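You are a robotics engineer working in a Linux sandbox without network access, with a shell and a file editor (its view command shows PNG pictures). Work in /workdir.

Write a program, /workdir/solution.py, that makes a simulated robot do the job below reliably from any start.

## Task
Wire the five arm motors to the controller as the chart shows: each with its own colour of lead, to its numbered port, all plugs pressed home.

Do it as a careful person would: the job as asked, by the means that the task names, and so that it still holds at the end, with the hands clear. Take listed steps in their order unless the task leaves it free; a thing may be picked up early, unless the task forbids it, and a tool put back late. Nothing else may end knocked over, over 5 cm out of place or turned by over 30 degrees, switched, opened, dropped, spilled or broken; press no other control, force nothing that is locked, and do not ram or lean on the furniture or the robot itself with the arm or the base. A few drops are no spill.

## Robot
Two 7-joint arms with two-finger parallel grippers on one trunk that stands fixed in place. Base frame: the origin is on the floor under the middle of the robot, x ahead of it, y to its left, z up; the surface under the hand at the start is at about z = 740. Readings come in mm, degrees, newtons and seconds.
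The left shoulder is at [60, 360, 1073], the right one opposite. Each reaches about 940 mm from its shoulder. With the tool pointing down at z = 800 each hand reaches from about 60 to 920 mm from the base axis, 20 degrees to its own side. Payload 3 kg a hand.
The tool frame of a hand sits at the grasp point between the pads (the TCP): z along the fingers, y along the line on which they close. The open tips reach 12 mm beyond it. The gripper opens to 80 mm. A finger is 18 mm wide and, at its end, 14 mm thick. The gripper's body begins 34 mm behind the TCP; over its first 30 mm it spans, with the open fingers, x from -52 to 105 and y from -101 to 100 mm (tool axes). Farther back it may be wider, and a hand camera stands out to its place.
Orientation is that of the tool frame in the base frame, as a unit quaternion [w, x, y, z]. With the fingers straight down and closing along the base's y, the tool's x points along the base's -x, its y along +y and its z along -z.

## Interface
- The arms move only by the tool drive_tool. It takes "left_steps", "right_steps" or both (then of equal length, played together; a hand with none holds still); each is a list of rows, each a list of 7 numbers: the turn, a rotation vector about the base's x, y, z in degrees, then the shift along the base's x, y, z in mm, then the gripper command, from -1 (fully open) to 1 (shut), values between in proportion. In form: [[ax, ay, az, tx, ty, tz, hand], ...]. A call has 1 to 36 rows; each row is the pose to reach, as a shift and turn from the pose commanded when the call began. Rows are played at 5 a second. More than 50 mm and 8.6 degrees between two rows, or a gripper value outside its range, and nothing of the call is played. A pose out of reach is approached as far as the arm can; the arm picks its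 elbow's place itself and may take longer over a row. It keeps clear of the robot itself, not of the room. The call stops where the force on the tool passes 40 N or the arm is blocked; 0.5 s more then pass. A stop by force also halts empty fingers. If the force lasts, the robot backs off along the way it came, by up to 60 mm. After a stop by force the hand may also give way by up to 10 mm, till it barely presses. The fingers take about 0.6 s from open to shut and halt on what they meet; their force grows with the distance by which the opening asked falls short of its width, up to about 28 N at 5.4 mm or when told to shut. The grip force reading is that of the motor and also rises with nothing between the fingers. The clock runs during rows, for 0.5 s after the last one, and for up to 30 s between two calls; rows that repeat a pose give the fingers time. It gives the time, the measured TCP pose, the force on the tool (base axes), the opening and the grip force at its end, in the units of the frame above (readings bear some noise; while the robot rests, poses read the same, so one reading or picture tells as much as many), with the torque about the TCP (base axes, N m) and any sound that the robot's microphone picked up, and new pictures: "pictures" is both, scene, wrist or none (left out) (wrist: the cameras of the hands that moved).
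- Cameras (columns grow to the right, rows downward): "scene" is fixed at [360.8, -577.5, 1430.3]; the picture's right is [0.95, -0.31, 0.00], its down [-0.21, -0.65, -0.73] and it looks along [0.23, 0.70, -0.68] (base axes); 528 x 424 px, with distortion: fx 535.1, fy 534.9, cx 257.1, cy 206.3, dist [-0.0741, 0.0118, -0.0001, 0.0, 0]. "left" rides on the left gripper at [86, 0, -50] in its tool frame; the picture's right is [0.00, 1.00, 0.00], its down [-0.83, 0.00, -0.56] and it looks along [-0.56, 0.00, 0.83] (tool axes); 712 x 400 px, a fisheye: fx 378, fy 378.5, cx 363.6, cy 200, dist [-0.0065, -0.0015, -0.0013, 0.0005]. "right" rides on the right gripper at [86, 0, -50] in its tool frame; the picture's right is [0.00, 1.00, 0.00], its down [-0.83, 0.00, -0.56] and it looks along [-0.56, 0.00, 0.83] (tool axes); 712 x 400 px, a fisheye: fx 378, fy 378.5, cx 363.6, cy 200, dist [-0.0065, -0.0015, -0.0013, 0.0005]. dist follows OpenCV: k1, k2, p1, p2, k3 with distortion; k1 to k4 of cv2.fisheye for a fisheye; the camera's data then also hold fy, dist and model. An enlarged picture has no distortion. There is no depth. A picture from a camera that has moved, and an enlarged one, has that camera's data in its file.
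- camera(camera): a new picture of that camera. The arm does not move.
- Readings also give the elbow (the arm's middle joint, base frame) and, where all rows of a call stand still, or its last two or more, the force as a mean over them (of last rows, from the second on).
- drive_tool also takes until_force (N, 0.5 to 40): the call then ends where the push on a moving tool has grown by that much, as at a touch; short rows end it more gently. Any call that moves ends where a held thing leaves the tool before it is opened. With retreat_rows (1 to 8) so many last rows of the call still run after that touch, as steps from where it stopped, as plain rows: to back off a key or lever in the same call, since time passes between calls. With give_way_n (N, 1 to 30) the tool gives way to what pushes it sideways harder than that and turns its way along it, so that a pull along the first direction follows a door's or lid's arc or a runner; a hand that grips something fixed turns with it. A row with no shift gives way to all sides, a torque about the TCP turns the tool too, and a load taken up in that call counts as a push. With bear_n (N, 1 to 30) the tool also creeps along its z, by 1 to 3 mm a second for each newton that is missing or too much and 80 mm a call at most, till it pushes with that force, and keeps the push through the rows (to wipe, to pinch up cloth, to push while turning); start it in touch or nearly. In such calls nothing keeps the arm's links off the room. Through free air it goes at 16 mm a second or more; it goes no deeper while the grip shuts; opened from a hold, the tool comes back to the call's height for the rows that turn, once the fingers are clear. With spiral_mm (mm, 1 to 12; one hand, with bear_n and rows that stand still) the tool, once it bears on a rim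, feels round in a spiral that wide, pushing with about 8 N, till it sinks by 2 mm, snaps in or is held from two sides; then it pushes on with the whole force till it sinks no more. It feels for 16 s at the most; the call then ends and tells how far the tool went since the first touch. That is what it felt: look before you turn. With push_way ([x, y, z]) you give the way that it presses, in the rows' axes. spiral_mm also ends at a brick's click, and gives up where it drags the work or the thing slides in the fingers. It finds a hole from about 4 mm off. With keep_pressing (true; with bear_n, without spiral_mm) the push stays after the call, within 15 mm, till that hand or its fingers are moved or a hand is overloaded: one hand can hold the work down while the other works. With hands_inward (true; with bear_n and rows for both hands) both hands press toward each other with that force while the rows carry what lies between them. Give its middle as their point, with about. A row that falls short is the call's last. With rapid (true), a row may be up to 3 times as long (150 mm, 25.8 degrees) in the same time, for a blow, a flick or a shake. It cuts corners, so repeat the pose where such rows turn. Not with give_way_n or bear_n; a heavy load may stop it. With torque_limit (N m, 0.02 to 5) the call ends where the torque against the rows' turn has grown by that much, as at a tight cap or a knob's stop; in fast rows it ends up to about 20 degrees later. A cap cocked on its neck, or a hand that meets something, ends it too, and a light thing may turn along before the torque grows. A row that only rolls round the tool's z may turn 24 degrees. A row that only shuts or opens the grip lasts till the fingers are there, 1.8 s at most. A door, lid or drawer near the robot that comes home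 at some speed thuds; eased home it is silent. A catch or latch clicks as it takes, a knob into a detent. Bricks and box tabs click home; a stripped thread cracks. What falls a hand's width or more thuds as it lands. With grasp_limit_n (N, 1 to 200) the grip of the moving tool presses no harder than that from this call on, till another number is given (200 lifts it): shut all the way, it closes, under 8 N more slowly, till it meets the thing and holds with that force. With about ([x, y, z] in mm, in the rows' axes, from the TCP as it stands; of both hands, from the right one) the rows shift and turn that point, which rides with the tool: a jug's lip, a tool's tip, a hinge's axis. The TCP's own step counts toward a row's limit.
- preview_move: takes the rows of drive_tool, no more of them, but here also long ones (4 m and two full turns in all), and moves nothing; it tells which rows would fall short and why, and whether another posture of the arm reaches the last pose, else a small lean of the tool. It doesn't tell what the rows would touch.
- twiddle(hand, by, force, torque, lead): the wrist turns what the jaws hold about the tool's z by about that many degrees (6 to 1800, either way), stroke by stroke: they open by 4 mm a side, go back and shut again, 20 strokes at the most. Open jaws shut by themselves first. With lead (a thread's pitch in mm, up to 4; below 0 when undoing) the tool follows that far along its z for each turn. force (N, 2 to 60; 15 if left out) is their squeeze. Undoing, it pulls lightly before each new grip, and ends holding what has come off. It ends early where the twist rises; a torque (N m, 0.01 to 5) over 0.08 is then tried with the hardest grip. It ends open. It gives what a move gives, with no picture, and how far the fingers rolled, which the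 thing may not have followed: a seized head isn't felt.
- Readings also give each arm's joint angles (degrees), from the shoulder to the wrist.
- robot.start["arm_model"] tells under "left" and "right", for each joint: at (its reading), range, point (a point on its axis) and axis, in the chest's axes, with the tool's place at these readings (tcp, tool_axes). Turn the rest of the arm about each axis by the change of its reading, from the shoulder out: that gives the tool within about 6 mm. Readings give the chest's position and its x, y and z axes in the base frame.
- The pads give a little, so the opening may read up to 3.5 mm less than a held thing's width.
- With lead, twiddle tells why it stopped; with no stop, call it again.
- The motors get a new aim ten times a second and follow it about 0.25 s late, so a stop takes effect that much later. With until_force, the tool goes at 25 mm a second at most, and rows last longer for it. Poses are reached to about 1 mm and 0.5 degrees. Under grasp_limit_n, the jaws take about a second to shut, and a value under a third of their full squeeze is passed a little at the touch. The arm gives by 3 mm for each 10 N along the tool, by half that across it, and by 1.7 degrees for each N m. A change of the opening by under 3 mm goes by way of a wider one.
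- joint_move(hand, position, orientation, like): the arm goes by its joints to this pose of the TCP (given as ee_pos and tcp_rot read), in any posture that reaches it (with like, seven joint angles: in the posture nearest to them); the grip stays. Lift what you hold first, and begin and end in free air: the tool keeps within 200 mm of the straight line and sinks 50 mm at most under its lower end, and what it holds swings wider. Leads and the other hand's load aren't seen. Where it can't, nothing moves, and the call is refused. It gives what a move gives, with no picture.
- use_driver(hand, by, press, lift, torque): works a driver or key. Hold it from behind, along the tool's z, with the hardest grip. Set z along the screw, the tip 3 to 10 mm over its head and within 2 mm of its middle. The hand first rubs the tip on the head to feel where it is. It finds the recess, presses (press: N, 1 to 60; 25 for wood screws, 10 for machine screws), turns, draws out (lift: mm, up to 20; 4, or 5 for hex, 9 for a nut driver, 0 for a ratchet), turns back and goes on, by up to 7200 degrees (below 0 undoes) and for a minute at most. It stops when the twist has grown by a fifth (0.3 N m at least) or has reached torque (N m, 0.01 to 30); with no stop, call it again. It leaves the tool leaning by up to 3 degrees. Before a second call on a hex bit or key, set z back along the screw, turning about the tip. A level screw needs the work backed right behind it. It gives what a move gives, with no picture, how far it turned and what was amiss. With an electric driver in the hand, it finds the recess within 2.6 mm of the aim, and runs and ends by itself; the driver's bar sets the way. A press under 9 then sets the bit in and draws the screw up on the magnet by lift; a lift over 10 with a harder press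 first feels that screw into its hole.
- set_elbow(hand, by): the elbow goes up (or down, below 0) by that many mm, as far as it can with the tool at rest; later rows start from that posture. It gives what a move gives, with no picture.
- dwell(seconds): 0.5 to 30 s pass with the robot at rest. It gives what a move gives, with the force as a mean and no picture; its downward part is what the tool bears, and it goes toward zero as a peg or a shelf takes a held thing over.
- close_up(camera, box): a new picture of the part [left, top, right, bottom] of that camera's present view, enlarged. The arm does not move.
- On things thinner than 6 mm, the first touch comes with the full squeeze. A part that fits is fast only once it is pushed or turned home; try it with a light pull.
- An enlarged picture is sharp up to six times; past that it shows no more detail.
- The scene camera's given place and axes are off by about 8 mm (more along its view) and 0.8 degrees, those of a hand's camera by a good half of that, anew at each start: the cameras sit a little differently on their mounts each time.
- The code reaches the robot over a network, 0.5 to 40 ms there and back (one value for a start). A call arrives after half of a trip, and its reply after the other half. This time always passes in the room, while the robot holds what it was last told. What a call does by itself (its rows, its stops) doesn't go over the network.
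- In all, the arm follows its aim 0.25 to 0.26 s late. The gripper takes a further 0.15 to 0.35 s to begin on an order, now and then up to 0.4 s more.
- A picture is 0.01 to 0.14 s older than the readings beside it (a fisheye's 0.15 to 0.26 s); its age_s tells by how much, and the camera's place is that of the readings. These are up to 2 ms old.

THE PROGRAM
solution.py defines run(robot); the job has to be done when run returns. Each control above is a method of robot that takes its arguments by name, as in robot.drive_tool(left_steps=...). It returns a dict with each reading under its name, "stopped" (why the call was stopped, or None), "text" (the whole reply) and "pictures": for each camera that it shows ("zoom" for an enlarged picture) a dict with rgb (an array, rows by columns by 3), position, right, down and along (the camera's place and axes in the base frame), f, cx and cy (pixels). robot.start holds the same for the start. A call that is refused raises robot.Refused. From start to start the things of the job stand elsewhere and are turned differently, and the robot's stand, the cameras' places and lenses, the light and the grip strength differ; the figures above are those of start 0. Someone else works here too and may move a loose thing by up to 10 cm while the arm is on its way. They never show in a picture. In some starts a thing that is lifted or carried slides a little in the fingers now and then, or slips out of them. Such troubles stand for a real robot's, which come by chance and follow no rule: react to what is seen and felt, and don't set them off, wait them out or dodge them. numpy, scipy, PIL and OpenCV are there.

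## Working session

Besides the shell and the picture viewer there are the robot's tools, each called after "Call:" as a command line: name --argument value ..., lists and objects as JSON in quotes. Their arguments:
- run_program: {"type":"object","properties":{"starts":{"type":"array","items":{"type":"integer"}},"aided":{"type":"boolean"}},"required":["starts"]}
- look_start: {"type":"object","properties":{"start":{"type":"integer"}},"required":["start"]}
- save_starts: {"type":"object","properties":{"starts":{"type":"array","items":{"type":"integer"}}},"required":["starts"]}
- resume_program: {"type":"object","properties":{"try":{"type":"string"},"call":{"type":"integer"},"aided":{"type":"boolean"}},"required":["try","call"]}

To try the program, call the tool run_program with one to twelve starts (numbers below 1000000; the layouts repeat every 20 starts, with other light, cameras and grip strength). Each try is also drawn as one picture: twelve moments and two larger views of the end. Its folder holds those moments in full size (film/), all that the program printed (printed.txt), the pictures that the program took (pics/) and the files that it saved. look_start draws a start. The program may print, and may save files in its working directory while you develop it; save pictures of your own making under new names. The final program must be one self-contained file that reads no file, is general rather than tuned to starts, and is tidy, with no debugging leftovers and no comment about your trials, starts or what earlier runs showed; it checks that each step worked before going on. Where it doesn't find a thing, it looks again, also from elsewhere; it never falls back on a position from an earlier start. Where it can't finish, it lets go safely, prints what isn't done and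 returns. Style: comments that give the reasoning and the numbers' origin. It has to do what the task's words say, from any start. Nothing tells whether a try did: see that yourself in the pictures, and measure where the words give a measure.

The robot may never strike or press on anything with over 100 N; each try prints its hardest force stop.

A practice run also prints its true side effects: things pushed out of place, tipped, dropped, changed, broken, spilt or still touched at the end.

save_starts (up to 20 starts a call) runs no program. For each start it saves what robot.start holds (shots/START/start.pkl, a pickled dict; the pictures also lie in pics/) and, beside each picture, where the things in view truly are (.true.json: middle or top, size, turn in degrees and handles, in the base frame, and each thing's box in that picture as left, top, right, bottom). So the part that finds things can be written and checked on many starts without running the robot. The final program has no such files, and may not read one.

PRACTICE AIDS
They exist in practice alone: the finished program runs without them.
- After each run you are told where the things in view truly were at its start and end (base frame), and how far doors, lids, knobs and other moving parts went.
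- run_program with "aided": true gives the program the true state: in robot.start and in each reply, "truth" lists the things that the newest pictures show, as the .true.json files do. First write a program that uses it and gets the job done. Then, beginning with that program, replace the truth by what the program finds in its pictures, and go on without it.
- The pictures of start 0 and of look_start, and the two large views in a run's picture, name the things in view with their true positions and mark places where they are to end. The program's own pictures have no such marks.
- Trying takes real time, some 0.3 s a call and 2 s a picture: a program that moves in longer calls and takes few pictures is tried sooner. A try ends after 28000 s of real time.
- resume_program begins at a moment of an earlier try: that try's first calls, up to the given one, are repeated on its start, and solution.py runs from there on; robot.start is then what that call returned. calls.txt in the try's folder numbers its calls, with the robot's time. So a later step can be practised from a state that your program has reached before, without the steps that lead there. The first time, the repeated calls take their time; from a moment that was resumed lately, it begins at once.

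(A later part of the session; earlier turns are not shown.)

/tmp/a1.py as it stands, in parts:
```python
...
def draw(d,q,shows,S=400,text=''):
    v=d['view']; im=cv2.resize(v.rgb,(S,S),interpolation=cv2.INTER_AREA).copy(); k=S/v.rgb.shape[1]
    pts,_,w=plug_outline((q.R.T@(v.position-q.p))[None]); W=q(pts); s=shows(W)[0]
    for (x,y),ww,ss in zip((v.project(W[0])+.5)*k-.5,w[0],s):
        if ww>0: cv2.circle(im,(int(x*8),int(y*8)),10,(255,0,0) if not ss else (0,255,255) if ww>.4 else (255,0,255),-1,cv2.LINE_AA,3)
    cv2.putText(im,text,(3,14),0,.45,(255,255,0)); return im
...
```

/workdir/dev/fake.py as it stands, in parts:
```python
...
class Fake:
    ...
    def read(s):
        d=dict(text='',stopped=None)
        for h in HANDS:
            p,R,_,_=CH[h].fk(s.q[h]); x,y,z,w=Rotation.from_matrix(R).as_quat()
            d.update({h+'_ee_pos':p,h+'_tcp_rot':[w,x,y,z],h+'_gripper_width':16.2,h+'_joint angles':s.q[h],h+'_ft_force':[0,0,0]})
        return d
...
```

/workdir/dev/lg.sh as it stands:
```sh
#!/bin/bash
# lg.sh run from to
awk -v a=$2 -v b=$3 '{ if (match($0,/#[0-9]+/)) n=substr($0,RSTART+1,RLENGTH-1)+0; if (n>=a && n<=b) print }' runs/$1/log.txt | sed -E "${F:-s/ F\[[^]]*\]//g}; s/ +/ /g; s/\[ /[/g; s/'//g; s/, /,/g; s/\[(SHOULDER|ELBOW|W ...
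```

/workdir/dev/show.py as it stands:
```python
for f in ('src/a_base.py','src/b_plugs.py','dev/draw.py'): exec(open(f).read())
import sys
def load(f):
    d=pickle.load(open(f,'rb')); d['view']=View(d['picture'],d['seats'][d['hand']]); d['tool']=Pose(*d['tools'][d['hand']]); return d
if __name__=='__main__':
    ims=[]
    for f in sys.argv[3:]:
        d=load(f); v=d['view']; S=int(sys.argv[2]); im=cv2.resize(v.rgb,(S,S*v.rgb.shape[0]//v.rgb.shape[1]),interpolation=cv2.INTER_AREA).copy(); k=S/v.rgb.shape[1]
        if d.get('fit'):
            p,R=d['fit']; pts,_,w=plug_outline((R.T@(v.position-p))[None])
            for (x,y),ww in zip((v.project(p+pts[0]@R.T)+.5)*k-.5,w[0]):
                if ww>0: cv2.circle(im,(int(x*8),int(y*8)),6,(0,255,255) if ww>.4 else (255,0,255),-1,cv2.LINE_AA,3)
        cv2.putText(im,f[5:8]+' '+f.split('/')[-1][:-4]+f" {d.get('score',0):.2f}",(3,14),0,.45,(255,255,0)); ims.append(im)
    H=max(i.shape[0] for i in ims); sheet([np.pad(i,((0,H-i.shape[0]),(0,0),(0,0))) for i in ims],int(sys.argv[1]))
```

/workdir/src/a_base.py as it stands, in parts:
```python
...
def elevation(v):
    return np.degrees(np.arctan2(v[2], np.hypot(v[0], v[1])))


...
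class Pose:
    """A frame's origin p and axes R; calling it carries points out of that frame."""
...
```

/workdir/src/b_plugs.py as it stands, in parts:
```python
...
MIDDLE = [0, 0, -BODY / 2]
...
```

```bash
cd /workdir && cat src/a_base.py
```

```text
"""Wire five arm motors to their controller, as the chart on the table shows.

A lead lies flat, but its plugs go into the sockets from above, so both plugs need a new grip.
For each lead the arm that will reach its port is the "port hand", the other the "motor hand":

1. The port hand lifts the lead by one plug, so that the other plug hangs nose down.
2. The motor hand takes the hanging plug from the side and offers its rear to the port hand,
   which lets the first plug go and grips this one from behind.
3. The motor hand takes the plug that now hangs, slanting, so that it can set it from the front.
4. The port hand presses its plug into the port, then the motor hand its plug into the motor.

The next step always follows from what the hands are felt to hold, so a slip only sets the
sequence back. A plug counts as home when its catch is heard, and all are looked at in the end.

Lengths are in mm, angles in degrees. The sizes of the board, the chart, the plugs and the
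hanging cable are measured ones; their places come from the hands' cameras.
"""
import itertools

import cv2
import numpy as np
from scipy.ndimage import uniform_filter1d
from scipy.optimize import least_squares, linear_sum_assignment
from scipy.signal import fftconvolve
from scipy.spatial.transform import Rotation

HANDS = ('left', 'right')
SIDE = {'left': 1, 'right': -1}
OTHER = {'left': 'right', 'right': 'left'}
UP = np.array([0.0, 0.0, 1.0])
COLOURS = ('red', 'yellow', 'green', 'blue', 'white')
MOTORS = ('WAIST', 'SHOULDER', 'ELBOW', 'WRIST', 'GRIPPER')
PORTS = ('1', '2', '3', '4', '5')

# Board frame: origin in the rim of the middle motor's socket, x toward the controller, z up.
# Motors and ports both count from the left, 62 apart; the rims are 50 above the table.
SOCKETS = {name: np.array([x, 62.0 * (2 - row), 0.0])
           for x, names in ((0, MOTORS), (109, PORTS)) for row, name in enumerate(names)}
BOARD_HEIGHT = 50
TABLE_Z = 740

# Plug frame: origin in the body's front face, z along the nose, y across the 17 mm width.
BODY, NOSE = 24.0, 7.7


class Trouble(Exception):
    """A step did not work; the job goes on from whatever the hands still hold."""


# ---------------------------------------------------------------------------------- geometry

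def unit(v):
    return v / (np.linalg.norm(v, axis=-1, keepdims=True) + 1e-12)


def turn(vector):
    """The matrix of a rotation vector."""
    return Rotation.from_rotvec(vector, degrees=True).as_matrix()


def rotvec(R):
    return Rotation.from_matrix(R).as_rotvec(degrees=True)


def heading(angle):
    return np.array([np.cos(np.radians(angle)), np.sin(np.radians(angle)), 0.0])


def azimuth(v):
    return np.degrees(np.arctan2(v[1], v[0]))


def elevation(v):
    return np.degrees(np.arctan2(v[2], np.hypot(v[0], v[1])))


def wrap(angle, period=360):
    return (angle + period / 2) % period - period / 2


def aim(angle, pitch):
    """Tool axes for fingers that point toward an azimuth and down by pitch, the camera below."""
    ahead, t = heading(angle), np.radians(pitch)
    x, z = -UP * np.cos(t) - ahead * np.sin(t), ahead * np.cos(t) - UP * np.sin(t)
    return np.column_stack([x, np.cross(z, x), z])


def inward(hand):
    """The azimuth from a hand's side toward the other."""
    return -90 * SIDE[hand]


def grid(*axes):
    return np.stack(np.meshgrid(*axes, indexing='ij'), -1).astype(float)


class Pose:
    """A frame's origin p and axes R; calling it carries points out of that frame."""

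    def __init__(self, p, R=np.eye(3)):
        self.p, self.R = np.array(p, float), R

    def __call__(self, points):
        return self.p + np.asarray(points) @ self.R.T

    def __matmul__(self, other):
        return Pose(self(other.p), self.R @ other.R)

    def __add__(self, shift):
        return Pose(self.p + shift, self.R)

    def inverse(self):
        return Pose(-self.p @ self.R, self.R.T)

    def back(self, distance):
        """Drawn back along its own z."""
        return self + -distance * self.R[:, 2]


def depth_in(points, low, high):
    """How far points lie inside a box; below zero outside it."""
    return np.minimum(points - low, np.subtract(high, points)).min(-1)


# ---------------------------------------------------------------------------------- pictures

class View:
    """A picture with its camera. seat: the mount's error (shift, turn) in the camera's axes."""

    def __init__(self, picture, seat=np.zeros(6)):
        self.picture, self.rgb = picture, picture['rgb']
        axes = np.array([picture[k] for k in ('right', 'down', 'along')], float).T
        self.position = picture['position'] + axes @ seat[:3]
        self.axes = axes @ turn(seat[3:])
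        self.focal = np.array([picture['f'], picture.get('fy', picture['f'])])
        self.centre = np.array([picture['cx'], picture['cy']])

    def project(self, points):
        X = (points - self.position) @ self.axes
        r = np.hypot(X[..., 0], X[..., 1]) + 1e-9
        k = self.picture.get('dist', (0, 0))
        if self.picture.get('model') == 'fisheye':
            t = np.arctan2(r, X[..., 2])
            spread = t * np.polyval([k[3], k[2], k[1], k[0], 1], t * t)
        else:
            t = r / np.maximum(X[..., 2], 1e-3)
            spread = t * np.polyval([k[1], k[0], 1], np.minimum(t * t, 1))
        return self.centre + self.focal * X[..., :2] * (spread / r)[..., None]

    def ray(self, pixel):
        """The line of sight through a pixel of an enlarged (undistorted) picture."""
        return self.axes @ unit(np.r_[(pixel - self.centre) / self.focal, 1.0])

    def scale(self, point):
        """Pixels for each mm at that point."""
        return self.focal[0] / np.linalg.norm(point - self.position)

    def sample(self, image, points):
        """The image's values where the points appear; NaN outside it."""
        uv = self.project(points).astype(np.float32)
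        values = cv2.remap(image.astype(np.float32, copy=False), uv.reshape(-1, *uv.shape[-2:]),
                           None, cv2.INTER_LINEAR, borderValue=(np.nan,) * 4)
        return values.reshape(uv.shape[:-1] + image.shape[2:])


def tint(rgb, colour):
    """How much each pixel has a lead's colour, 0 to 1. Ratios keep shade from mattering."""
    r, g, b = np.moveaxis(rgb.astype(np.float32), -1, 0)
    total = r + g + b + 30
    # The second number is the excess that the lead's plastic shows. The other terms keep out
    # orange, bare wood and the mat's bluish green. White is what has no other colour.
    excess, full = {'red': (r - np.maximum(g, b) - 2 * np.abs(g - b), 0.3),
                    'yellow': (np.minimum(r, g) - b - 0.5 * np.abs(r - g) - 0.06 * total, 0.2),
                    'green': (g - np.maximum(r, b) - 0.7 * np.maximum(b - r, 0), 0.17),
                    'blue': (b - np.maximum(r, g) - 0.03 * total, 0.16),
                    'white': (total, 4)}[colour]
    return np.clip(excess / total / full, 0, 1)


def correlate(image, pattern):
    return fftconvolve(image, pattern[::-1, ::-1].conj(), 'valid').real


def blobs(mask, least_width):
    """Areas and centres (column, row) of the mask's parts that are at least that many px wide."""
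    disc = cv2.getStructuringElement(cv2.MORPH_ELLIPSE, (int(least_width) | 1,) * 2)
    solid = cv2.morphologyEx(mask.astype(np.uint8), cv2.MORPH_OPEN, disc)
    _, _, stats, centres = cv2.connectedComponentsWithStats(solid)
    return zip(stats[1:, cv2.CC_STAT_AREA], centres[1:])


# --------------------------------------------------------------------------- board and chart

# Lowest and highest corners in the board's frame.
MOTOR_ROW = ([-24, -145, -50], [18, 145, 0])
CONTROLLER = ([79, -148, -50], [133, 148, 0])


def search(points, rate, middle, span, steps):
    """The best rated upright pose for a pattern of points, and its rating.

    middle and span are x, y and yaw, steps the first grid's; finer grids follow round the best.
    """
    best, span, steps = (np.array(v, float) for v in (middle, span, steps))
    for _ in range(3):
        tried = best + grid(*map(np.arange, -span, span + 1e-6, steps)).reshape(-1, 3)
        turned = points @ turn(tried[:, 2:] * UP).transpose(0, 2, 1)
        score = np.nan_to_num(rate(turned + (tried * [1, 1, 0])[:, None]), nan=-1)
        best, span, steps = tried[score.argmax()], 2 * steps, steps / 3
    return Pose(best * [1, 1, 0], turn(best[2] * UP)), score.max()


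def find_board(views):
    """The board's pose to about 15 mm: two rows whose tops are dark in every view."""
    rows = 62 * np.arange(-2, 3)
    # Pairs of points inside and outside an edge, off the print: both rears and both ends.
    edges = [(grid([7], rows), grid([28], rows)), (grid([118], rows), grid([146], rows))]
    edges += [(grid([-4, 6, 104, 113, 122], [134 * end]), grid([-4, 6, 104, 113, 122], [160 * end]))
              for end in (-1, 1)]
    points = np.c_[np.concatenate([side.reshape(5, 2) for edge in edges for side in edge]),
                   np.full(40, TABLE_Z + BOARD_HEIGHT)]
    images = []
    for view in views:
        _, g, b = np.moveaxis(view.rgb + 10.0, -1, 0)
        # The mat is nearly as dark as the motors, so its green counts as light too.
        light = np.log(np.clip(g, 55, 120)) + 2 * np.clip(1 - b / g, 0.05, 0.25)
        images.append(cv2.GaussianBlur(light, (0, 0), 4))

    def rate(world):
        light = np.fmax.reduce([view.sample(image, world) for view, image in zip(views, images)])
        contrast = np.diff(light.reshape(-1, 4, 2, 5), axis=2)[:, :, 0]
        return contrast.mean((1, 2)) - 0.5 * contrast.std((1, 2))

    # The search covers all of the table that both arms reach.
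    place, score = search(points, rate, [600, 0, 0], [204, 300, 30], [12, 12, 6])
    if score < 0.2:  # a contrast of a fifth
        raise Trouble('the board is not in sight')
    return place + (TABLE_Z + BOARD_HEIGHT) * UP


def find_socket(view, place, radius, sizes=(1,)):
    """The middle of a socket's bright rim (9.1 x 14.3, 0.85 wide) near a pose, or None."""
    pitch = 0.25
    n = int(radius / pitch)
    # The picture is laid flat on the rims' plane and correlated with a drawn rim of each size.
    plane = grid(np.arange(-26 - n, 27 + n), np.arange(-37 - n, 38 + n), [0])[:, :, 0] * pitch
    flat = view.sample(view.rgb[..., 0], place(plane))
    if np.isnan(flat).mean() > 0.6:
        return None
    flat, scores = np.nan_to_num(flat).astype(float), []
    for size in sizes:
        outside = (np.abs(plane[n:-n, n:-n, :2]) / size - [4.55, 7.15]).max(-1)
        band = 1.0 * ((outside > -1) & (outside < 1.5))
        rim = np.clip(1.4 - np.abs(outside + 0.425) / 0.5, 0, 1)
        rim = band * (rim - np.average(rim, weights=band))
        spread = correlate(flat ** 2 + 1, band) - correlate(flat, band) ** 2 / band.sum()
        scores.append(correlate(flat, rim) / np.sqrt(spread * (rim ** 2).sum()))
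    score = max(scores, key=np.max)
    i, j = np.unravel_index(score.argmax(), score.shape)
    if score[i, j] < 0.65 or not (0 < i < 2 * n and 0 < j < 2 * n):
        return None
    # A parabola through the peak gives the fraction of a step.
    peak = [(c - a) / (2 * (2 * b - a - c) + 1e-9)
            for a, b, c in (score[i - 1:i + 2, j], score[i, j - 1:j + 2])]
    return place([(i + peak[0] - n) * pitch, (j + peak[1] - n) * pitch, 0])


def calibrate(board, pictures):
    """The board's exact pose and both cameras' seats, from (hand, picture) pairs of the board.

    A seat error turns with the hand and the board does not, which tells the two apart.
    """
    def unpack(x):
        return (Pose(board.p + x[:3], turn(x[3] * UP) @ board.R),
                {'left': x[4:10], 'right': x[10:16]}, x[16:].reshape(-1, 3))

    def misses(x):
        # Each term is scaled by its error: a rim is found to about 0.12, a picture's pose and the
        # table's height are good to about 0.4, and a camera's seat to 8 mm and 0.6 degrees.
        place, seats, wobble = unpack(x)
        terms = [wobble.ravel() / 0.4, [x[2] / 0.4], x[4:16] / np.tile([8, 8, 8, 0.6, 0.6, 0.6], 2)]
        for (hand, picture), shift, rims in zip(pictures, wobble, sightings):
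            view = View(picture, seats[hand])
            off = view.project(place(rims[:, :3]) + shift) - rims[:, 3:]
            terms.append(off.ravel() / view.scale(place.p) / 0.12)
        return np.concatenate(terms)

    x = np.zeros(16 + 3 * len(pictures))
    # At first a camera may sit 12 mm too high or low, which changes a rim's size by 6 %.
    for radius, sizes in ((26, (0.95, 1, 1.05)), (4, (1,))):
        place, seats, _ = unpack(x)
        sightings = []
        for hand, picture in pictures:
            view = View(picture, seats[hand])
            rims = [(socket, find_socket(view, place @ Pose(socket), radius, sizes))
                    for socket in SOCKETS.values()]
            sightings.append(np.reshape([[*socket, *view.project(rim)] for socket, rim in rims
                                         if rim is not None], (-1, 5)))
        if min(sum(len(rims) for (owner, _), rims in zip(pictures, sightings) if owner == hand)
               for hand in HANDS) < 8:
            raise Trouble('too few sockets are seen')
        for loss in ('soft_l1', 'cauchy'):
            x = least_squares(misses, x, loss=loss, f_scale=2, max_nfev=25).x
    return unpack(x)[:2]


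# The chart is an A3 sheet that leans back by 28. Chart frame: origin under the middle of the
# sheet, x to the rear, y to the reader's left. ROWS are measured up the sheet.
SLOPE = np.array([np.sin(np.radians(28)), 0, np.cos(np.radians(28))])
ROWS = 209 - 44.5 * np.arange(5)


def on_sheet(right, up):
    """A grid of points on the sheet, in the chart's frame."""
    across, along = np.meshgrid(right, up)
    return along[..., None] * SLOPE - across[..., None] * np.array([0, 1, 0])


def find_chart(views, board):
    """The chart's pose, by its column of colour bars and of digits on even paper."""
    ink = on_sheet([-50, -30, -10, 80, 100, 121, 165], ROWS).reshape(-1, 3)
    paper = np.concatenate([on_sheet([-203, -64, 137, 195], ROWS).reshape(-1, 3),
                            on_sheet([-45, 35, 115], ROWS - 18).reshape(-1, 3),
                            on_sheet([-45, 115], ROWS + 18).reshape(-1, 3)])
    images = [cv2.GaussianBlur(np.log(view.rgb.min(-1) + 15.0), (0, 0), 1.5) for view in views]

    def rate(world):
        light = np.array([view.sample(image, world) for view, image in zip(views, images)])
        dark, even = np.split(np.nan_to_num(light, nan=4.0), [len(ink)], -1)
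        return (even.mean(-1) - dark.mean(-1) - 0.5 * even.std(-1)).mean(0)

    table = (board.p[2] - BOARD_HEIGHT) * UP
    place, score = search(np.concatenate([ink, paper]) + table, rate,
                          [*board([270, 0, 0])[:2], 0], [140, 276, 30], [10, 12, 6])
    if score < 0.3:
        raise Trouble('the chart is not in sight')
    return place + table


def glyphs(ink, shape):
    """The ink's bounding box at a standard size, ready to be correlated."""
    rows, columns = np.flatnonzero(ink.sum(1) > 1), np.flatnonzero(ink.sum(0) > 1)
    if min(len(rows), len(columns)) < 3:
        return np.zeros(shape[0] * shape[1])
    box = ink[rows[0]:rows[-1] + 1, columns[0]:columns[-1] + 1].astype(np.float32)
    box = cv2.GaussianBlur(cv2.resize(box, shape, interpolation=cv2.INTER_AREA), (0, 0), 1.2)
    return unit(box.ravel() - box.mean())


def likeness(cell, words, shape):
    """How well the print in a cell of the chart matches each of the words."""
    grey = np.nan_to_num(cell.mean(-1))
    seen = glyphs(grey < np.percentile(grey, [5, 90]).mean(), shape)
    # The chart's letters have no serifs, but its 1 has a foot.
    drawn = [cv2.putText(np.zeros((80, 400), np.uint8), word, (10, 62),
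                         cv2.FONT_HERSHEY_COMPLEX if word == '1' else cv2.FONT_HERSHEY_SIMPLEX,
                         2, 1, 7) for word in words]
    return [seen @ glyphs(ink, shape) for ink in drawn]


def read_chart(views, chart):
    """[(motor, colour, port)]. Each value is used once, which settles doubtful ones."""
    scores = np.zeros((3, 5, 5))
    for view, (row, up) in itertools.product(views, enumerate(ROWS)):
        def cell(left, right, half):
            sheet = on_sheet(np.arange(left, right, 0.5), up - np.arange(-half, half, 0.5))
            return view.sample(view.rgb, chart(sheet))
        bar = np.nan_to_num(cell(85, 120, 6))  # beside the colour's name
        scores[0, row] += likeness(cell(-202, -63, 16), MOTORS, (80, 14))
        scores[1, row] += [tint(bar, colour).mean() for colour in COLOURS]
        scores[2, row] += likeness(cell(142, 190, 19), PORTS, (14, 20))
    picks = [linear_sum_assignment(score, maximize=True)[1] for score in scores]
    # Swapping any two rows' values must make the reading clearly worse.
    for score, pick in zip(scores / len(views), picks):
        chosen = score[:, pick]
        loss = chosen.diagonal() + chosen.diagonal()[:, None] - chosen - chosen.T
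        if loss[~np.eye(5, dtype=bool)].min() < 0.1:
            raise Trouble('the chart cannot be read')
    return [(MOTORS[m], COLOURS[c], PORTS[p]) for m, c, p in zip(*picks)]


def chart_depth(points, chart):
    """How far points lie inside the chart's stand (420 wide, 193 deep, 265 high)."""
    local = chart.inverse()(points)
    behind = local[..., 0] * SLOPE[2] - local[..., 2] * SLOPE[0]
    return np.minimum(behind, depth_in(local, [0, -210, -50], [193, 210, 265]))
```

```bash
cd /workdir && export OMP_NUM_THREADS=1 OPENBLAS_NUM_THREADS=1; cat > /tmp/h1.py <<'E'
for f in ('src/a_base.py','src/b_plugs.py','dev/draw.py'): exec(open(f).read())
import glob,re
np.set_printoptions(precision=1,suppress=True,linewidth=200)
rows=[]
for d in sorted(glob.glob('runs/03[2-9]_*')):
    fs=sorted(glob.glob(d+'/*_hang_*.pkl'))
    for f in fs:
        D=pickle.load(open(f,'rb')); g=Pose(*D['guess']); q=Pose(*D['fit'])
        far=abs(g.R[2,2]+1)<1e-6
        tool=Pose(*D['tools'][D['hand']])
        rows.append((f,far,D['score'],np.linalg.norm(q(MIDDLE)-g(MIDDLE)),np.degrees(np.arccos(np.clip(q.R[:,2]@g.R[:,2],-1,1))),elevation(tool.R[:,1]),90+elevation(q.R[:,2]),g.p[2]>1100))
pickle.dump(rows,open('/tmp/h1.pkl','wb'))
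near=[r for r in rows if not r[1]]; far=[r for r in rows if r[1]]
print(len(near),len(far))
for name,S in (('near',near),('far',far)):
    A=np.array([r[2:] for r in S],float); A[:,3]=abs(A[:,3])
    print(name,'score shift ang roll tilt'); print(np.percentile(A*[100,1,1,1,1,1],[0,1,5,50,90,95,99,100],axis=0))
print('odd near')
for r in near:
    if r[3]>20 or r[4]>15 or r[2]<.58 or abs(r[5])>30: print(r[0][5:],np.round(r[2:],2))
print('odd far')
for r in far:
    if r[3]>90 or r[4]>50 or r[2]<.58: print(r[0][5:],np.round(r[2:],2))
E
python3 /tmp/h1.py
```

```text
507 556
near score shift ang roll tilt
[[52.8  0.1  0.1  0.2  4.5  0. ]
 [62.   0.3  0.2  1.8  5.4  0. ]
 [64.8  0.5  0.4  3.6  6.6  0. ]
 [73.1  3.6  2.8  7.  10.3  0. ]
 [81.4  9.3  7.7  9.9 20.4  1. ]
 [83.8 12.5 11.1 12.  23.2  1. ]
 [86.1 31.3 26.7 33.9 60.4  1. ]
 [88.4 99.8 78.9 48.7 64.   1. ]]
far score shift ang roll tilt
[[31.2  3.5  1.   0.   1.   0. ]
 [62.7  5.7  2.1  0.   2.1  0. ]
 [66.5 10.   4.2  0.   4.2  0. ]
 [76.9 20.  13.9  0.1 13.9  0. ]
 [81.5 42.9 25.4  0.3 25.4  1. ]
 [82.8 52.2 31.   0.4 31.   1. ]
 [85.2 64.7 47.7  0.5 47.7  1. ]
 [88.3 98.5 65.8  0.5 65.8  1. ]]
odd near
034_start103/161_hang_white.pkl [ 0.5  2.5 16.6 -5.9  8.9  0. ]
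034_start105/112_hang_green.pkl [ 0.8  2.6 15.9  9.1 10.1  0. ]
034_start108/173_hang_white.pkl [ 0.7 21.3  8.7 13.3 23.8  0. ]
034_start108/195_hang_white.pkl [  0.7  24.2  27.5 -27.7  13.3   1. ]
034_start108/237_hang_red.pkl [ 0.8 23.7  8.9  1.1  5.7  0. ]
035_start101/532_hang_blue.pkl [ 0.7  4.6 10.7 46.7 50.6  0. ]
035_start101/534_hang_blue.pkl [ 0.7  1.3  1.8 48.5 50.   0. ]
035_start102/044_hang_yellow.pkl [  0.8  13.1  17.7 -11.4  16.3   0. ]
035_start102/096_hang_yellow.pkl [  0.7   7.7   6.  -32.4  60.3   1. ]
035_start102/098_hang_yellow.pkl [  0.7   8.9   5.1 -33.8  64.    1. ]
035_start102/100_hang_yellow.pkl [  0.7   1.9   4.7 -33.9  60.4   1. ]
035_start102/532_hang_blue.pkl [ 0.8 15.9 27.2 12.1 24.6  0. ]
035_start102/551_hang_blue.pkl [ 0.7  3.7  2.6 48.7 62.5  1. ]
035_start102/553_hang_blue.pkl [ 0.7  2.1  0.7 46.1 63.2  1. ]
039_start204/162_hang_white.pkl [ 0.7 99.8 70.7 -7.7 62.   0. ]
039_start207/154_hang_white.pkl [ 0.8 30.8  6.3  8.4 19.5  0. ]
039_start207/269_hang_blue.pkl [ 0.7 20.2  4.9 10.4  6.5  0. ]
039_start211/085_hang_green.pkl [ 0.7  3.9 30.3  4.9  5.8  0. ]
039_start211/170_hang_white.pkl [ 0.5 34.8 78.9 -3.7 61.4  0. ]
039_start211/237_hang_red.pkl [ 0.7 37.6 10.4 -5.   9.8  0. ]
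039_start216/046_hang_yellow.pkl [ 0.8 34.5 10.8 -1.8 20.6  0. ]
039_start217/031_hang_yellow.pkl [ 0.7 32.8  8.4 11.5  5.   0. ]
039_start217/046_hang_yellow.pkl [  0.7  22.3   5.7 -15.3  17.6   0. ]
039_start217/048_hang_yellow.pkl [ 0.8 31.3  8.4 -9.  17.2  0. ]
039_start220/070_hang_yellow.pkl [ 0.7  9.4 34.7 39.9 13.3  1. ]
039_start220/196_hang_white.pkl [ 0.5  0.7  0.4  6.2 20.2  1. ]
odd far
035_start101/200_hang_white.pkl [ 0.7 91.5 42.5  0.5 42.5  0. ]
035_start102/093_hang_yellow.pkl [ 0.8 41.2 65.8  0.2 65.8  1. ]
035_start102/094_hang_yellow.pkl [ 0.8 41.  65.8  0.2 65.8  1. ]
035_start102/525_hang_blue.pkl [ 0.3 98.5 61.6  0.  61.6  0. ]
035_start102/548_hang_blue.pkl [ 0.8 30.3 65.  -0.  65.   1. ]
035_start102/549_hang_blue.pkl [ 0.8 31.1 65.  -0.  65.   1. ]
039_start207/149_hang_white.pkl [ 0.8 90.4 42.4  0.3 42.4  0. ]
```

```bash
cd /workdir && export OMP_NUM_THREADS=1 OPENBLAS_NUM_THREADS=1; W=200 bash dev/lg.sh 039_start220 56 78; echo; W=200 bash dev/lg.sh 039_start217 20 56; echo;  W=200 bash dev/lg.sh 039_start211 79 90
```

```text
 #56 t84.8 n1 r [458.7,-12.2,991.4] w16.3 q[8 8 15 136 87 70 -148] e-318
STEP #56 t84.8 yellow {left: any,right: side} [] 12:41:36
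 #57 t87.1 n9 l [451.9,110.9,1180.5] w16.3 q[-1 -25 23 129 30 70 -79] e328 r [450.2,-0.5,1040.5] w16.3 q[13 -8 21 140 83 46 -119] e-325
 #58 t88.2 n1 l [452.0,110.9,1180.5] w40.5 q[-1 -25 23 129 30 70 -79] e328
 held #59 0.81 moved [2.7 -0.4 -3.6] [0.1 -0.4 -0.2] c [450.5 4.8 1045.1] yaw 0 tilt 35 
 #60 t90.6 n9 l [449.0,21.7,1068.8] w40.5 q[8 -14 26 138 52 45 -90] e323
 #61 t92.3 n6 {until_force: 7} l [449.8,14.0,1059.1] w40.5 q[9 -12 27 138 52 42 -90] e324
 #62 t93.0 n1 l [449.6,13.8,1058.3] w40.5 q[9 -12 27 138 53 42 -91] e325
 #63 t94.2 n1 l [449.8,13.8,1058.2] w16.4 q[9 -12 27 138 53 42 -91] e320
 #64 t95.3 n1 r [450.2,-0.6,1040.7] w56.5 q[13 -8 21 140 84 46 -119] e-323
 #65 t97.0 n6 l [450.6,59.4,1124.0] w16.4 q[6 -21 22 137 48 55 -89] e338 r [450.8,-49.4,1074.9] w56.5 q[10 -15 16 143 77 53 -115] e-337
STEP #65 t97.0 yellow {left: rear,right: None} [] 12:42:12
 #66 t101.1 n18 l [439.6,54.8,1397.9] w16.4 q[2 -15 23 88 24 96 -60] e326 r [408.5,-37.1,1247.8] w54.3 q[14 -38 16 145 89 50 -97] e-372
 hang #67 0.62 guess [440. 90. 1198.] c [467.3 81.9 1194.1] yaw 74 tilt 15 
 hang #68 0.64 guess [440. 90. 1198.] c [466.1 77.7 1194.7] yaw 79 tilt 42 
 #69 t113.1 n28 l [430.5,118.6,1399.4] w16.4 q[9 8 26 55 2 136 -165] e305 r [432.4,21.5,1228.3] w54.3 q[14 -27 23 138 94 43 -58] e-349
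 hang #70 0.65 guess [443. 85.5 1195.9] c [454. 85.3 1193.7] yaw -34 tilt 13 
 #71 t118.0 n18 l [408.9,112.9,1402.5] w16.4 q[7 2 23 64 11 132 -147] e317 r [425.7,31.0,1242.8] w54.3 q[12 -28 26 135 77 42 -79] e-341
 hang #72 0.62 guess [440.1 88.2 1197.8] c [440.1 86.7 1193.5] yaw -13 tilt 12 
 #73 t119.6 n2 r [433.3,42.3,1230.7] w54.3 q[12 -24 25 132 76 44 -82] e-339
 hang #74 0.64 guess [440.1 86.7 1193.5] c [441. 88.4 1193.5] yaw -77 tilt 13 
 #75 t125.0 n20 l [403.6,78.5,1406.5] w16.4 q[4 -10 20 80 25 113 -97] e331 r [431.9,37.4,1247.0] w54.3 q[9 -26 28 131 66 44 -59] e-334
 hang #76 0.73 guess [441.5 89.1 1197.8] c [442.3 86.3 1197.6] yaw 46 tilt 14 
 #77 t130.5 n21 l [414.3,118.7,1407.5] w16.4 q[9 5 24 58 7 136 -156] e313 r [427.3,30.8,1242.3] w54.3 q[12 -28 26 134 78 42 -80] e-341
 hang #78 0.72 guess [440.1 88.1 1197.8] c [440.5 89.2 1197.9] yaw -17 tilt 9 

 #20 t22.9 n8 {until_force: 7} r [767.4,-188.3,755.4] w27.9 q[7 56 6 80 7 42 -85] e-315
 #21 t23.6 n1 r [768.2,-187.3,756.0] w27.9 q[7 57 6 80 7 43 -85] e-316
 #22 t24.8 n1 r [768.2,-187.4,756.0] w16.3 q[7 57 6 80 7 43 -85] e-310
STEP #22 t24.8 yellow {left: None,right: any} [] 12:38:35
 #23 t31.9 n33 l [480.4,132.2,1048.8] w54.0 q[10 -8 -1 144 81 70 -133] e357 r [480.0,61.9,1249.5] w16.2 q[18 -2 22 99 17 71 -53] e-310
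 hang #24 0.67 guess [480. 0. 998.] c [525.3 11.2 999. ] yaw -57 tilt 14 
 hang #25 0.78 guess [480. 0. 998.] c [469.3 -15.7 995.2] yaw 10 tilt 1 
 hang #26 0.79 guess [480. 0. 998.] c [459. 11.1 992.9] yaw 10 tilt 4 
 hang #27 0.70 guess [480. 0. 998.] c [491.9 32.6 994.1] yaw 15 tilt 7 
 hang #28 0.71 guess [480. 0. 998.] c [508.4 28.5 996.2] yaw 19 tilt 11 
 hang #29 0.71 guess [480. 0. 998.] c [511.3 21.3 996.5] yaw 19 tilt 11 
 #30 t43.9 n16 l [480.1,69.6,986.1] w54.0 q[12 12 0 142 102 87 -166] e330 r [461.7,48.7,1251.0] w16.2 q[18 -9 23 107 15 65 -35] e-321
 hang #31 0.67 guess [478.5 0.3 997.8] c [448.1 -13.5 999. ] yaw 3 tilt 5 
 #32 t46.5 n6 l [446.2,41.2,986.3] w54.0 q[14 9 4 148 110 86 -161] e323
 hang #33 0.69 guess [448.1 -13.5 999. ] c [450.3 -13. 999.6] yaw -0 tilt 6 
 #34 t49.6 n8 l [451.6,-7.3,990.0] w54.0 q[17 12 6 142 112 82 -161] e308
 #35 t50.7 n1 l [451.6,-7.1,990.0] w16.3 q[17 12 6 142 112 82 -161] e308
STEP #35 t50.7 yellow {left: side,right: any} [] 12:39:53
 #36 t54.9 n18 l [480.0,49.0,1099.7] w16.3 q[14 -6 22 120 2 65 -55] e318 r [479.8,-110.3,1119.9] w16.2 q[19 -18 3 136 41 56 -91] e-364
 #37 t56.0 n1 r [479.7,-110.2,1120.0] w40.1 q[19 -18 3 136 41 56 -91] e-364
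STEP #37 t56.0 yellow {left: any,right: None} [] 12:40:08
 #38 t60.0 n17 l [479.3,62.1,1249.2] w16.3 q[14 -4 23 96 -6 94 -53] e315 r [480.1,-130.9,1047.9] w54.3 q[21 -8 -12 145 81 68 -134] e-364
 #39 t61.4 n0 joint_move r [480.2,-130.9,1047.8] w54.3 q[-3 -8 12 145 83 71 -134] e-347
 hang #40 0.76 guess [480. -0. 998.] c [471.6 -59.1 1007.2] yaw 9 tilt 31 
 hang #41 0.74 guess [480. -0. 998.] c [501.1 -38.9 1002.9] yaw 12 tilt 28 
 hang #42 0.74 guess [480. -0. 998.] c [526.4 -3. 1002.6] yaw 9 tilt 27 
 hang #43 0.77 guess [480. -0. 998.] c [530.9 13.9 1004.3] yaw 15 tilt 25 
 hang #44 0.76 guess [480. -0. 998.] c [521.8 15.5 1001.8] yaw 13 tilt 23 
 #45 t70.3 n9 r [532.4,-38.9,1009.6] w54.3 q[2 12 16 128 84 69 -153] e-334
 hang #46 0.66 guess [521.8 15.5 1001.8] c [499.9 11.5 997.4] yaw 18 tilt 18 
 #47 t73.0 n6 r [515.3,-42.0,1003.5] w54.3 q[1 14 16 126 78 75 -148] e-334
 hang #48 0.82 guess [499.9 11.5 997.4] c [474.5 -7.7 997.2] yaw 12 tilt 17 
 #49 t75.6 n6 r [485.9,-60.9,1004.6] w54.3 q[0 6 16 135 82 72 -142] e-335
 hang #50 0.77 guess [474.5 -7.7 997.2] c [486.7 -5.7 997.5] yaw 13 tilt 18 
 #51 t77.4 n2 r [498.2,-60.2,1004.3] w54.3 q[0 8 15 133 80 73 -145] e-336
 hang #52 0.82 guess [486.7 -5.7 997.5] c [485.7 -3.7 998.5] yaw 13 tilt 16 
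 #53 t80.4 n8 r [488.3,-11.7,991.6] w54.3 q[4 12 18 132 87 69 -148] e-326
 #54 t81.9 n1 r [488.2,-11.6,991.6] w16.3 q[4 12 18 132 87 69 -148] e-326
STEP #54 t81.9 yellow {left: any,right: side} [] 12:41:38
 #55 t84.2 n9 l [480.8,110.3,1181.1] w16.3 q[15 -18 8 125 23 67 -75] e355 r [480.4,0.4,1039.6] w16.3 q[9 -3 23 136 81 46 -119] e-318
 #56 t85.4 n1 l [480.8,110.2,1181.1] w40.3 q[15 -18 8 125 23 67 -75] e355

 #79 t126.2 n1 l [565.2,200.1,755.9] w27.7 q[6 32 11 129 14 19 -99] e323
 #80 t126.9 n1 l [566.8,200.8,756.1] w27.7 q[6 32 10 129 13 19 -99] e320
 #81 t128.4 n1 l [566.7,200.8,756.1] w16.2 q[6 32 10 129 13 19 -99] e320
STEP #81 t128.4 green {left: any,right: None}  12:43:46
 #82 t135.1 n31 l [479.6,-61.8,1249.9] w16.2 q[15 -2 25 99 18 70 -54] e309 r [481.0,-132.6,1048.7] w54.1 q[-1 -9 9 145 82 71 -133] e-348
 hang #83 0.71 guess [480. -0. 998.] c [472.3 -2.7 998.2] yaw 2 tilt 30 
 #84 t138.5 n8 r [475.4,-56.9,1013.5] w54.1 q[5 -1 15 140 84 62 -128] e-334
 hang #85 0.69 guess [472.3 -2.7 998.2] c [468.3 -1. 998.4] yaw 22 tilt 6 
 #86 t143.0 n16 l [468.4,-61.4,1249.6] w16.2 q[15 0 25 95 19 79 -75] e305 r [479.5,-70.7,985.1] w54.1 q[0 12 12 142 100 85 -149] e-343
 hang #87 0.79 guess [480.8 -0.3 998. ] c [474.9 -0.1 999.9] yaw 2 tilt 8 
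 #88 t144.7 n2 r [476.1,-55.0,990.6] w54.1 q[2 11 13 141 99 82 -145] e-339
 hang #89 0.78 guess [474.9 -0.1 999.9] c [475. -0.4 999.8] yaw 4 tilt 8 
 #90 t147.6 n8 r [474.4,-6.1,991.8] w54.1 q[5 13 16 137 103 78 -144] e-324
```

```bash
cd /workdir && export OMP_NUM_THREADS=1 OPENBLAS_NUM_THREADS=1; R=runs/039_start220; python3 dev/show.py 3 520 $R/067* $R/068* $R/070* $R/072* $R/074* $R/076*;  W=200 bash dev/lg.sh 039_start220 78 90
```

```text
 hang #78 0.72 guess [440.1 88.1 1197.8] c [440.5 89.2 1197.9] yaw -17 tilt 9 
 #79 t133.8 n9 r [440.3,87.0,1209.6] w54.3 q[11 -17 34 128 74 33 -77] e-318
 #80 t135.5 n1 r [440.2,87.0,1209.6] w16.5 q[11 -17 34 128 73 33 -77] e-318
STEP #80 t135.5 yellow {left: rear,right: slant} [] 12:43:56
 held #81 0.57 moved [-0.5 -0.2 -1. ] [-0. -0.1 -0.1] c [440.3 88.7 1198.9] yaw -17 tilt 9 
 #82 t143.3 n36 l [690.1,-22.8,950.2] w16.4 q[18 42 19 76 -14 63 38] e254 r [536.2,-107.0,947.0] w16.5 q[4 5 20 140 106 33 -138] e-326
 aside #83 0.60 moved [-1.3 -0.2 0.5] [0.1 -8.4 0. ] c [690.2 -23. 933.7] yaw 90 tilt 8 
 held #84 0.49 moved [-0.3 0.7 -0.2] [0.2 0.1 0.3] c [690.6 -22.2 933.9] yaw 89 tilt 8 
 #85 t145.6 n8 l [693.2,-22.9,834.6] w16.4 q[19 57 18 66 -12 66 36] e233 r [536.6,-88.2,867.4] w16.5 q[6 18 19 135 118 33 -154] e-316
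 #86 t146.3 n1 l [693.9,-22.2,825.3] w16.4 q[19 59 18 65 -12 66 35] e234
 #87 t147.0 n1 l [692.8,-22.3,825.1] w16.4 q[19 58 18 66 -12 65 36] e237
 #88 t147.7 n1 l [692.7,-23.0,826.5] w16.4 q[19 58 18 66 -12 65 36] e236
 #89 t148.4 n1 l [691.6,-22.9,825.5] w16.4 q[19 58 18 66 -12 65 36] e236
 #90 t149.2 n1 l [691.8,-22.1,825.5] w16.4 q[19 58 18 67 -13 64 36] e236
```

View /workdir/m.png

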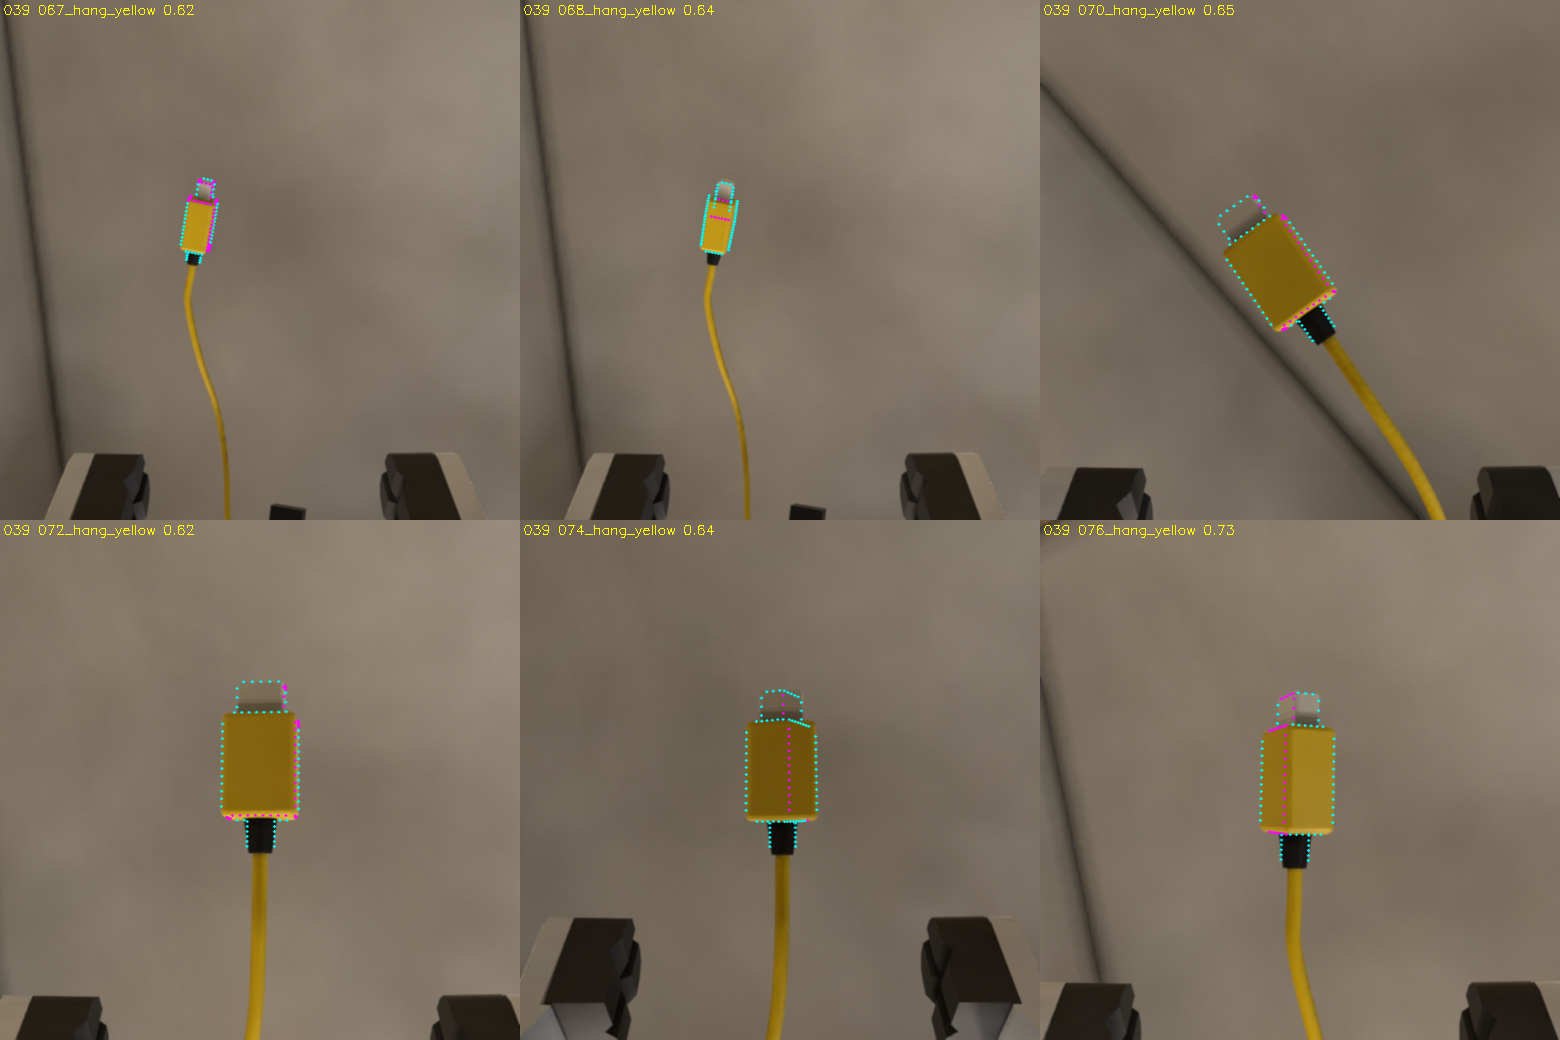

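```bash
cd /workdir && export OMP_NUM_THREADS=1 OPENBLAS_NUM_THREADS=1; W=200 bash dev/lg.sh 035_start101 527 537; echo; W=200 bash dev/lg.sh 035_start102 92 103; echo;  W=200 bash dev/lg.sh 035_start102 547 556; cat > /tmp/h2.py <<'E'
for f in ('src/a_base.py','src/b_plugs.py','src/c_arms.py','src/d_job.py','dev/draw.py'): exec(open(f).read())
for f in ('runs/039_start211/170_hang_white.pkl','runs/039_start204/162_hang_white.pkl','runs/035_start101/532_hang_blue.pkl'):
    D=pickle.load(open(f,'rb')); q=Pose(*D['fit']); print(f, elevation(q.R[:,1]), elevation(q.R[:,0]))
E
python3 /tmp/h2.py
```

```text
 #527 t1237.3 n0 joint_move l [451.0,130.9,1047.9] w53.9 q[2 -13 8 150 83 71 -134] e348
 hang #528 0.80 guess [450.8 0. 998. ] c [427.2 -18.4 1007.2] yaw -0 tilt 39 | true [434.0,-14.0,1008.0] yaw 5 tilt 42
 hang #529 0.80 guess [450.8 0. 998. ] c [461.9 0.8 1008.2] yaw 4 tilt 48 | true [462.0,0.0,1008.0] yaw -2 tilt 49
 hang #530 0.79 guess [450.8 0. 998. ] c [462. 0.6 1008.1] yaw 3 tilt 48 | true [462.0,0.0,1008.0] yaw -2 tilt 49
 #531 t1251.5 n13 l [472.4,54.6,994.6] w53.9 q[4 15 8 139 99 92 -202] e335
 hang #532 0.73 guess [462. 0.6 1008.1] c [459.1 -2.8 1010.7] yaw -2 tilt 51 | true [462.0,0.0,1008.0] yaw -2 tilt 49
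 #533 t1255.4 n6 l [479.2,46.5,994.2] w53.9 q[4 22 8 131 91 98 -202] e334
 hang #534 0.68 guess [459.1 -2.8 1010.7] c [458.4 -1.6 1010.9] yaw -1 tilt 50 | true [462.0,0.0,1008.0] yaw -2 tilt 49
 #535 t1259.7 n8 l [466.5,1.7,1003.9] w53.9 q[7 20 12 132 97 94 -201] e321
 #536 t1261.0 n1 l [466.6,1.8,1004.0] w16.3 q[7 20 12 132 97 94 -201] e321
STEP #536 t1261.0 blue {left: side,right: any}  05:45:06
 #537 t1264.4 n14 l [451.1,0.1,1039.7] w16.3 q[14 -7 20 140 83 45 -119] e325 r [450.2,-110.0,1179.9] w16.2 q[9 -24 14 129 26 68 -75] e-351

 #92 t208.9 n18 l [454.9,58.8,1397.7] w16.2 q[16 -16 13 92 15 87 -35] e342 r [408.6,-37.3,1247.4] w54.0 q[20 -37 12 145 87 46 -97] e-388
 hang #93 0.77 guess [440. 90. 1198.] c [405.2 62.7 1200.5] yaw -69 tilt 66 | true [406.0,63.0,1201.0] yaw -65 tilt 66
 hang #94 0.78 guess [440. 90. 1198.] c [405.5 62.7 1200.5] yaw -68 tilt 66 | true [406.0,63.0,1201.0] yaw -65 tilt 66
 #95 t245.6 n31 l [397.4,51.8,1390.9] w16.3 q[26 9 15 56 6 134 -156] e283 r [413.4,15.3,1181.8] w54.0 q[17 -21 16 153 139 73 -179] e-350
 hang #96 0.70 guess [435.3 84.5 1193.3] c [433.1 90.3 1197.1] yaw -21 tilt 60 | true [434.0,86.0,1194.0] yaw -20 tilt 66
 #97 t249.3 n6 r [413.4,35.1,1195.5] w54.0 q[18 -23 19 149 137 61 -174] e-352
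 hang #98 0.67 guess [433.1 90.3 1197.1] c [434.8 82.8 1193.4] yaw -20 tilt 64 | true [436.0,83.0,1194.0] yaw -20 tilt 66
 #99 t252.1 n2 r [418.1,26.9,1187.8] w54.0 q[17 -20 17 150 135 70 -176] e-347
 hang #100 0.68 guess [434.8 82.8 1193.4] c [435.3 84. 1194.4] yaw -18 tilt 60 | true [436.0,83.0,1194.0] yaw -20 tilt 66
 #101 t256.4 n8 r [427.8,75.7,1200.3] w54.0 q[18 -16 22 141 136 59 -177] e-335
 #102 t257.7 n1 r [427.7,75.7,1200.2] w16.6 q[18 -16 22 141 136 59 -177] e-335
STEP #102 t257.7 yellow {left: rear,right: slant} [] 05:14:46
 held #103 0.68 moved [-0.1 0.8 -1.4] [0.4 -1.3 -0.1] c [434.1 82.8 1193.5] yaw -19 tilt 62 | true [435.0,83.0,1194.0] yaw -19 tilt 66

 #547 t1617.9 n18 l [425.3,58.4,1398.1] w16.3 q[8 -10 19 83 25 105 -82] e330 r [408.0,-37.8,1247.5] w54.4 q[2 -41 24 145 92 57 -97] e-330
 hang #548 0.78 guess [440. 90. 1198.] c [452. 66. 1205.4] yaw 32 tilt 65 | true [452.0,65.0,1206.0] yaw 31 tilt 66
 hang #549 0.78 guess [440. 90. 1198.] c [451.4 64.6 1205.5] yaw 31 tilt 65 | true [451.0,63.0,1206.0] yaw 30 tilt 66
 #550 t1659.1 n20 l [419.1,95.4,1386.3] w16.3 q[9 -4 17 74 20 121 -121] e328 r [431.7,10.9,1193.4] w54.4 q[10 -24 22 148 129 62 -85] e-341
 hang #551 0.72 guess [442.9 83.4 1193.4] c [443. 79.6 1193.5] yaw -10 tilt 63 | true [443.0,81.0,1194.0] yaw -10 tilt 65
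 #552 t1663.2 n2 r [435.1,21.5,1196.1] w54.4 q[10 -23 23 146 129 62 -87] e-337
 hang #553 0.71 guess [443. 79.6 1193.5] c [441.8 81.3 1193.2] yaw -10 tilt 63 | true [442.0,82.0,1194.0] yaw -10 tilt 66
 #554 t1668.2 n8 r [445.8,71.3,1198.3] w54.4 q[11 -16 27 139 133 56 -90] e-327
 #555 t1670.0 n1 r [445.8,71.3,1198.3] w16.6 q[11 -16 27 139 133 56 -90] e-327
STEP #555 t1670.0 blue {left: rear,right: slant}  05:58:14
 held #556 0.74 moved [-1. -0.4 1.4] [-0. -4.7 -0.1] c [442.8 82.1 1193.2] yaw -10 tilt 66 | true [443.0,82.0,1193.0] yaw -10 tilt 66
runs/039_start211/170_hang_white.pkl -61.107828394242695 3.835538882860449
runs/039_start204/162_hang_white.pkl 21.750004363277426 -53.220060117730895
runs/035_start101/532_hang_blue.pkl 48.282860486476004 -11.61439604454277
```

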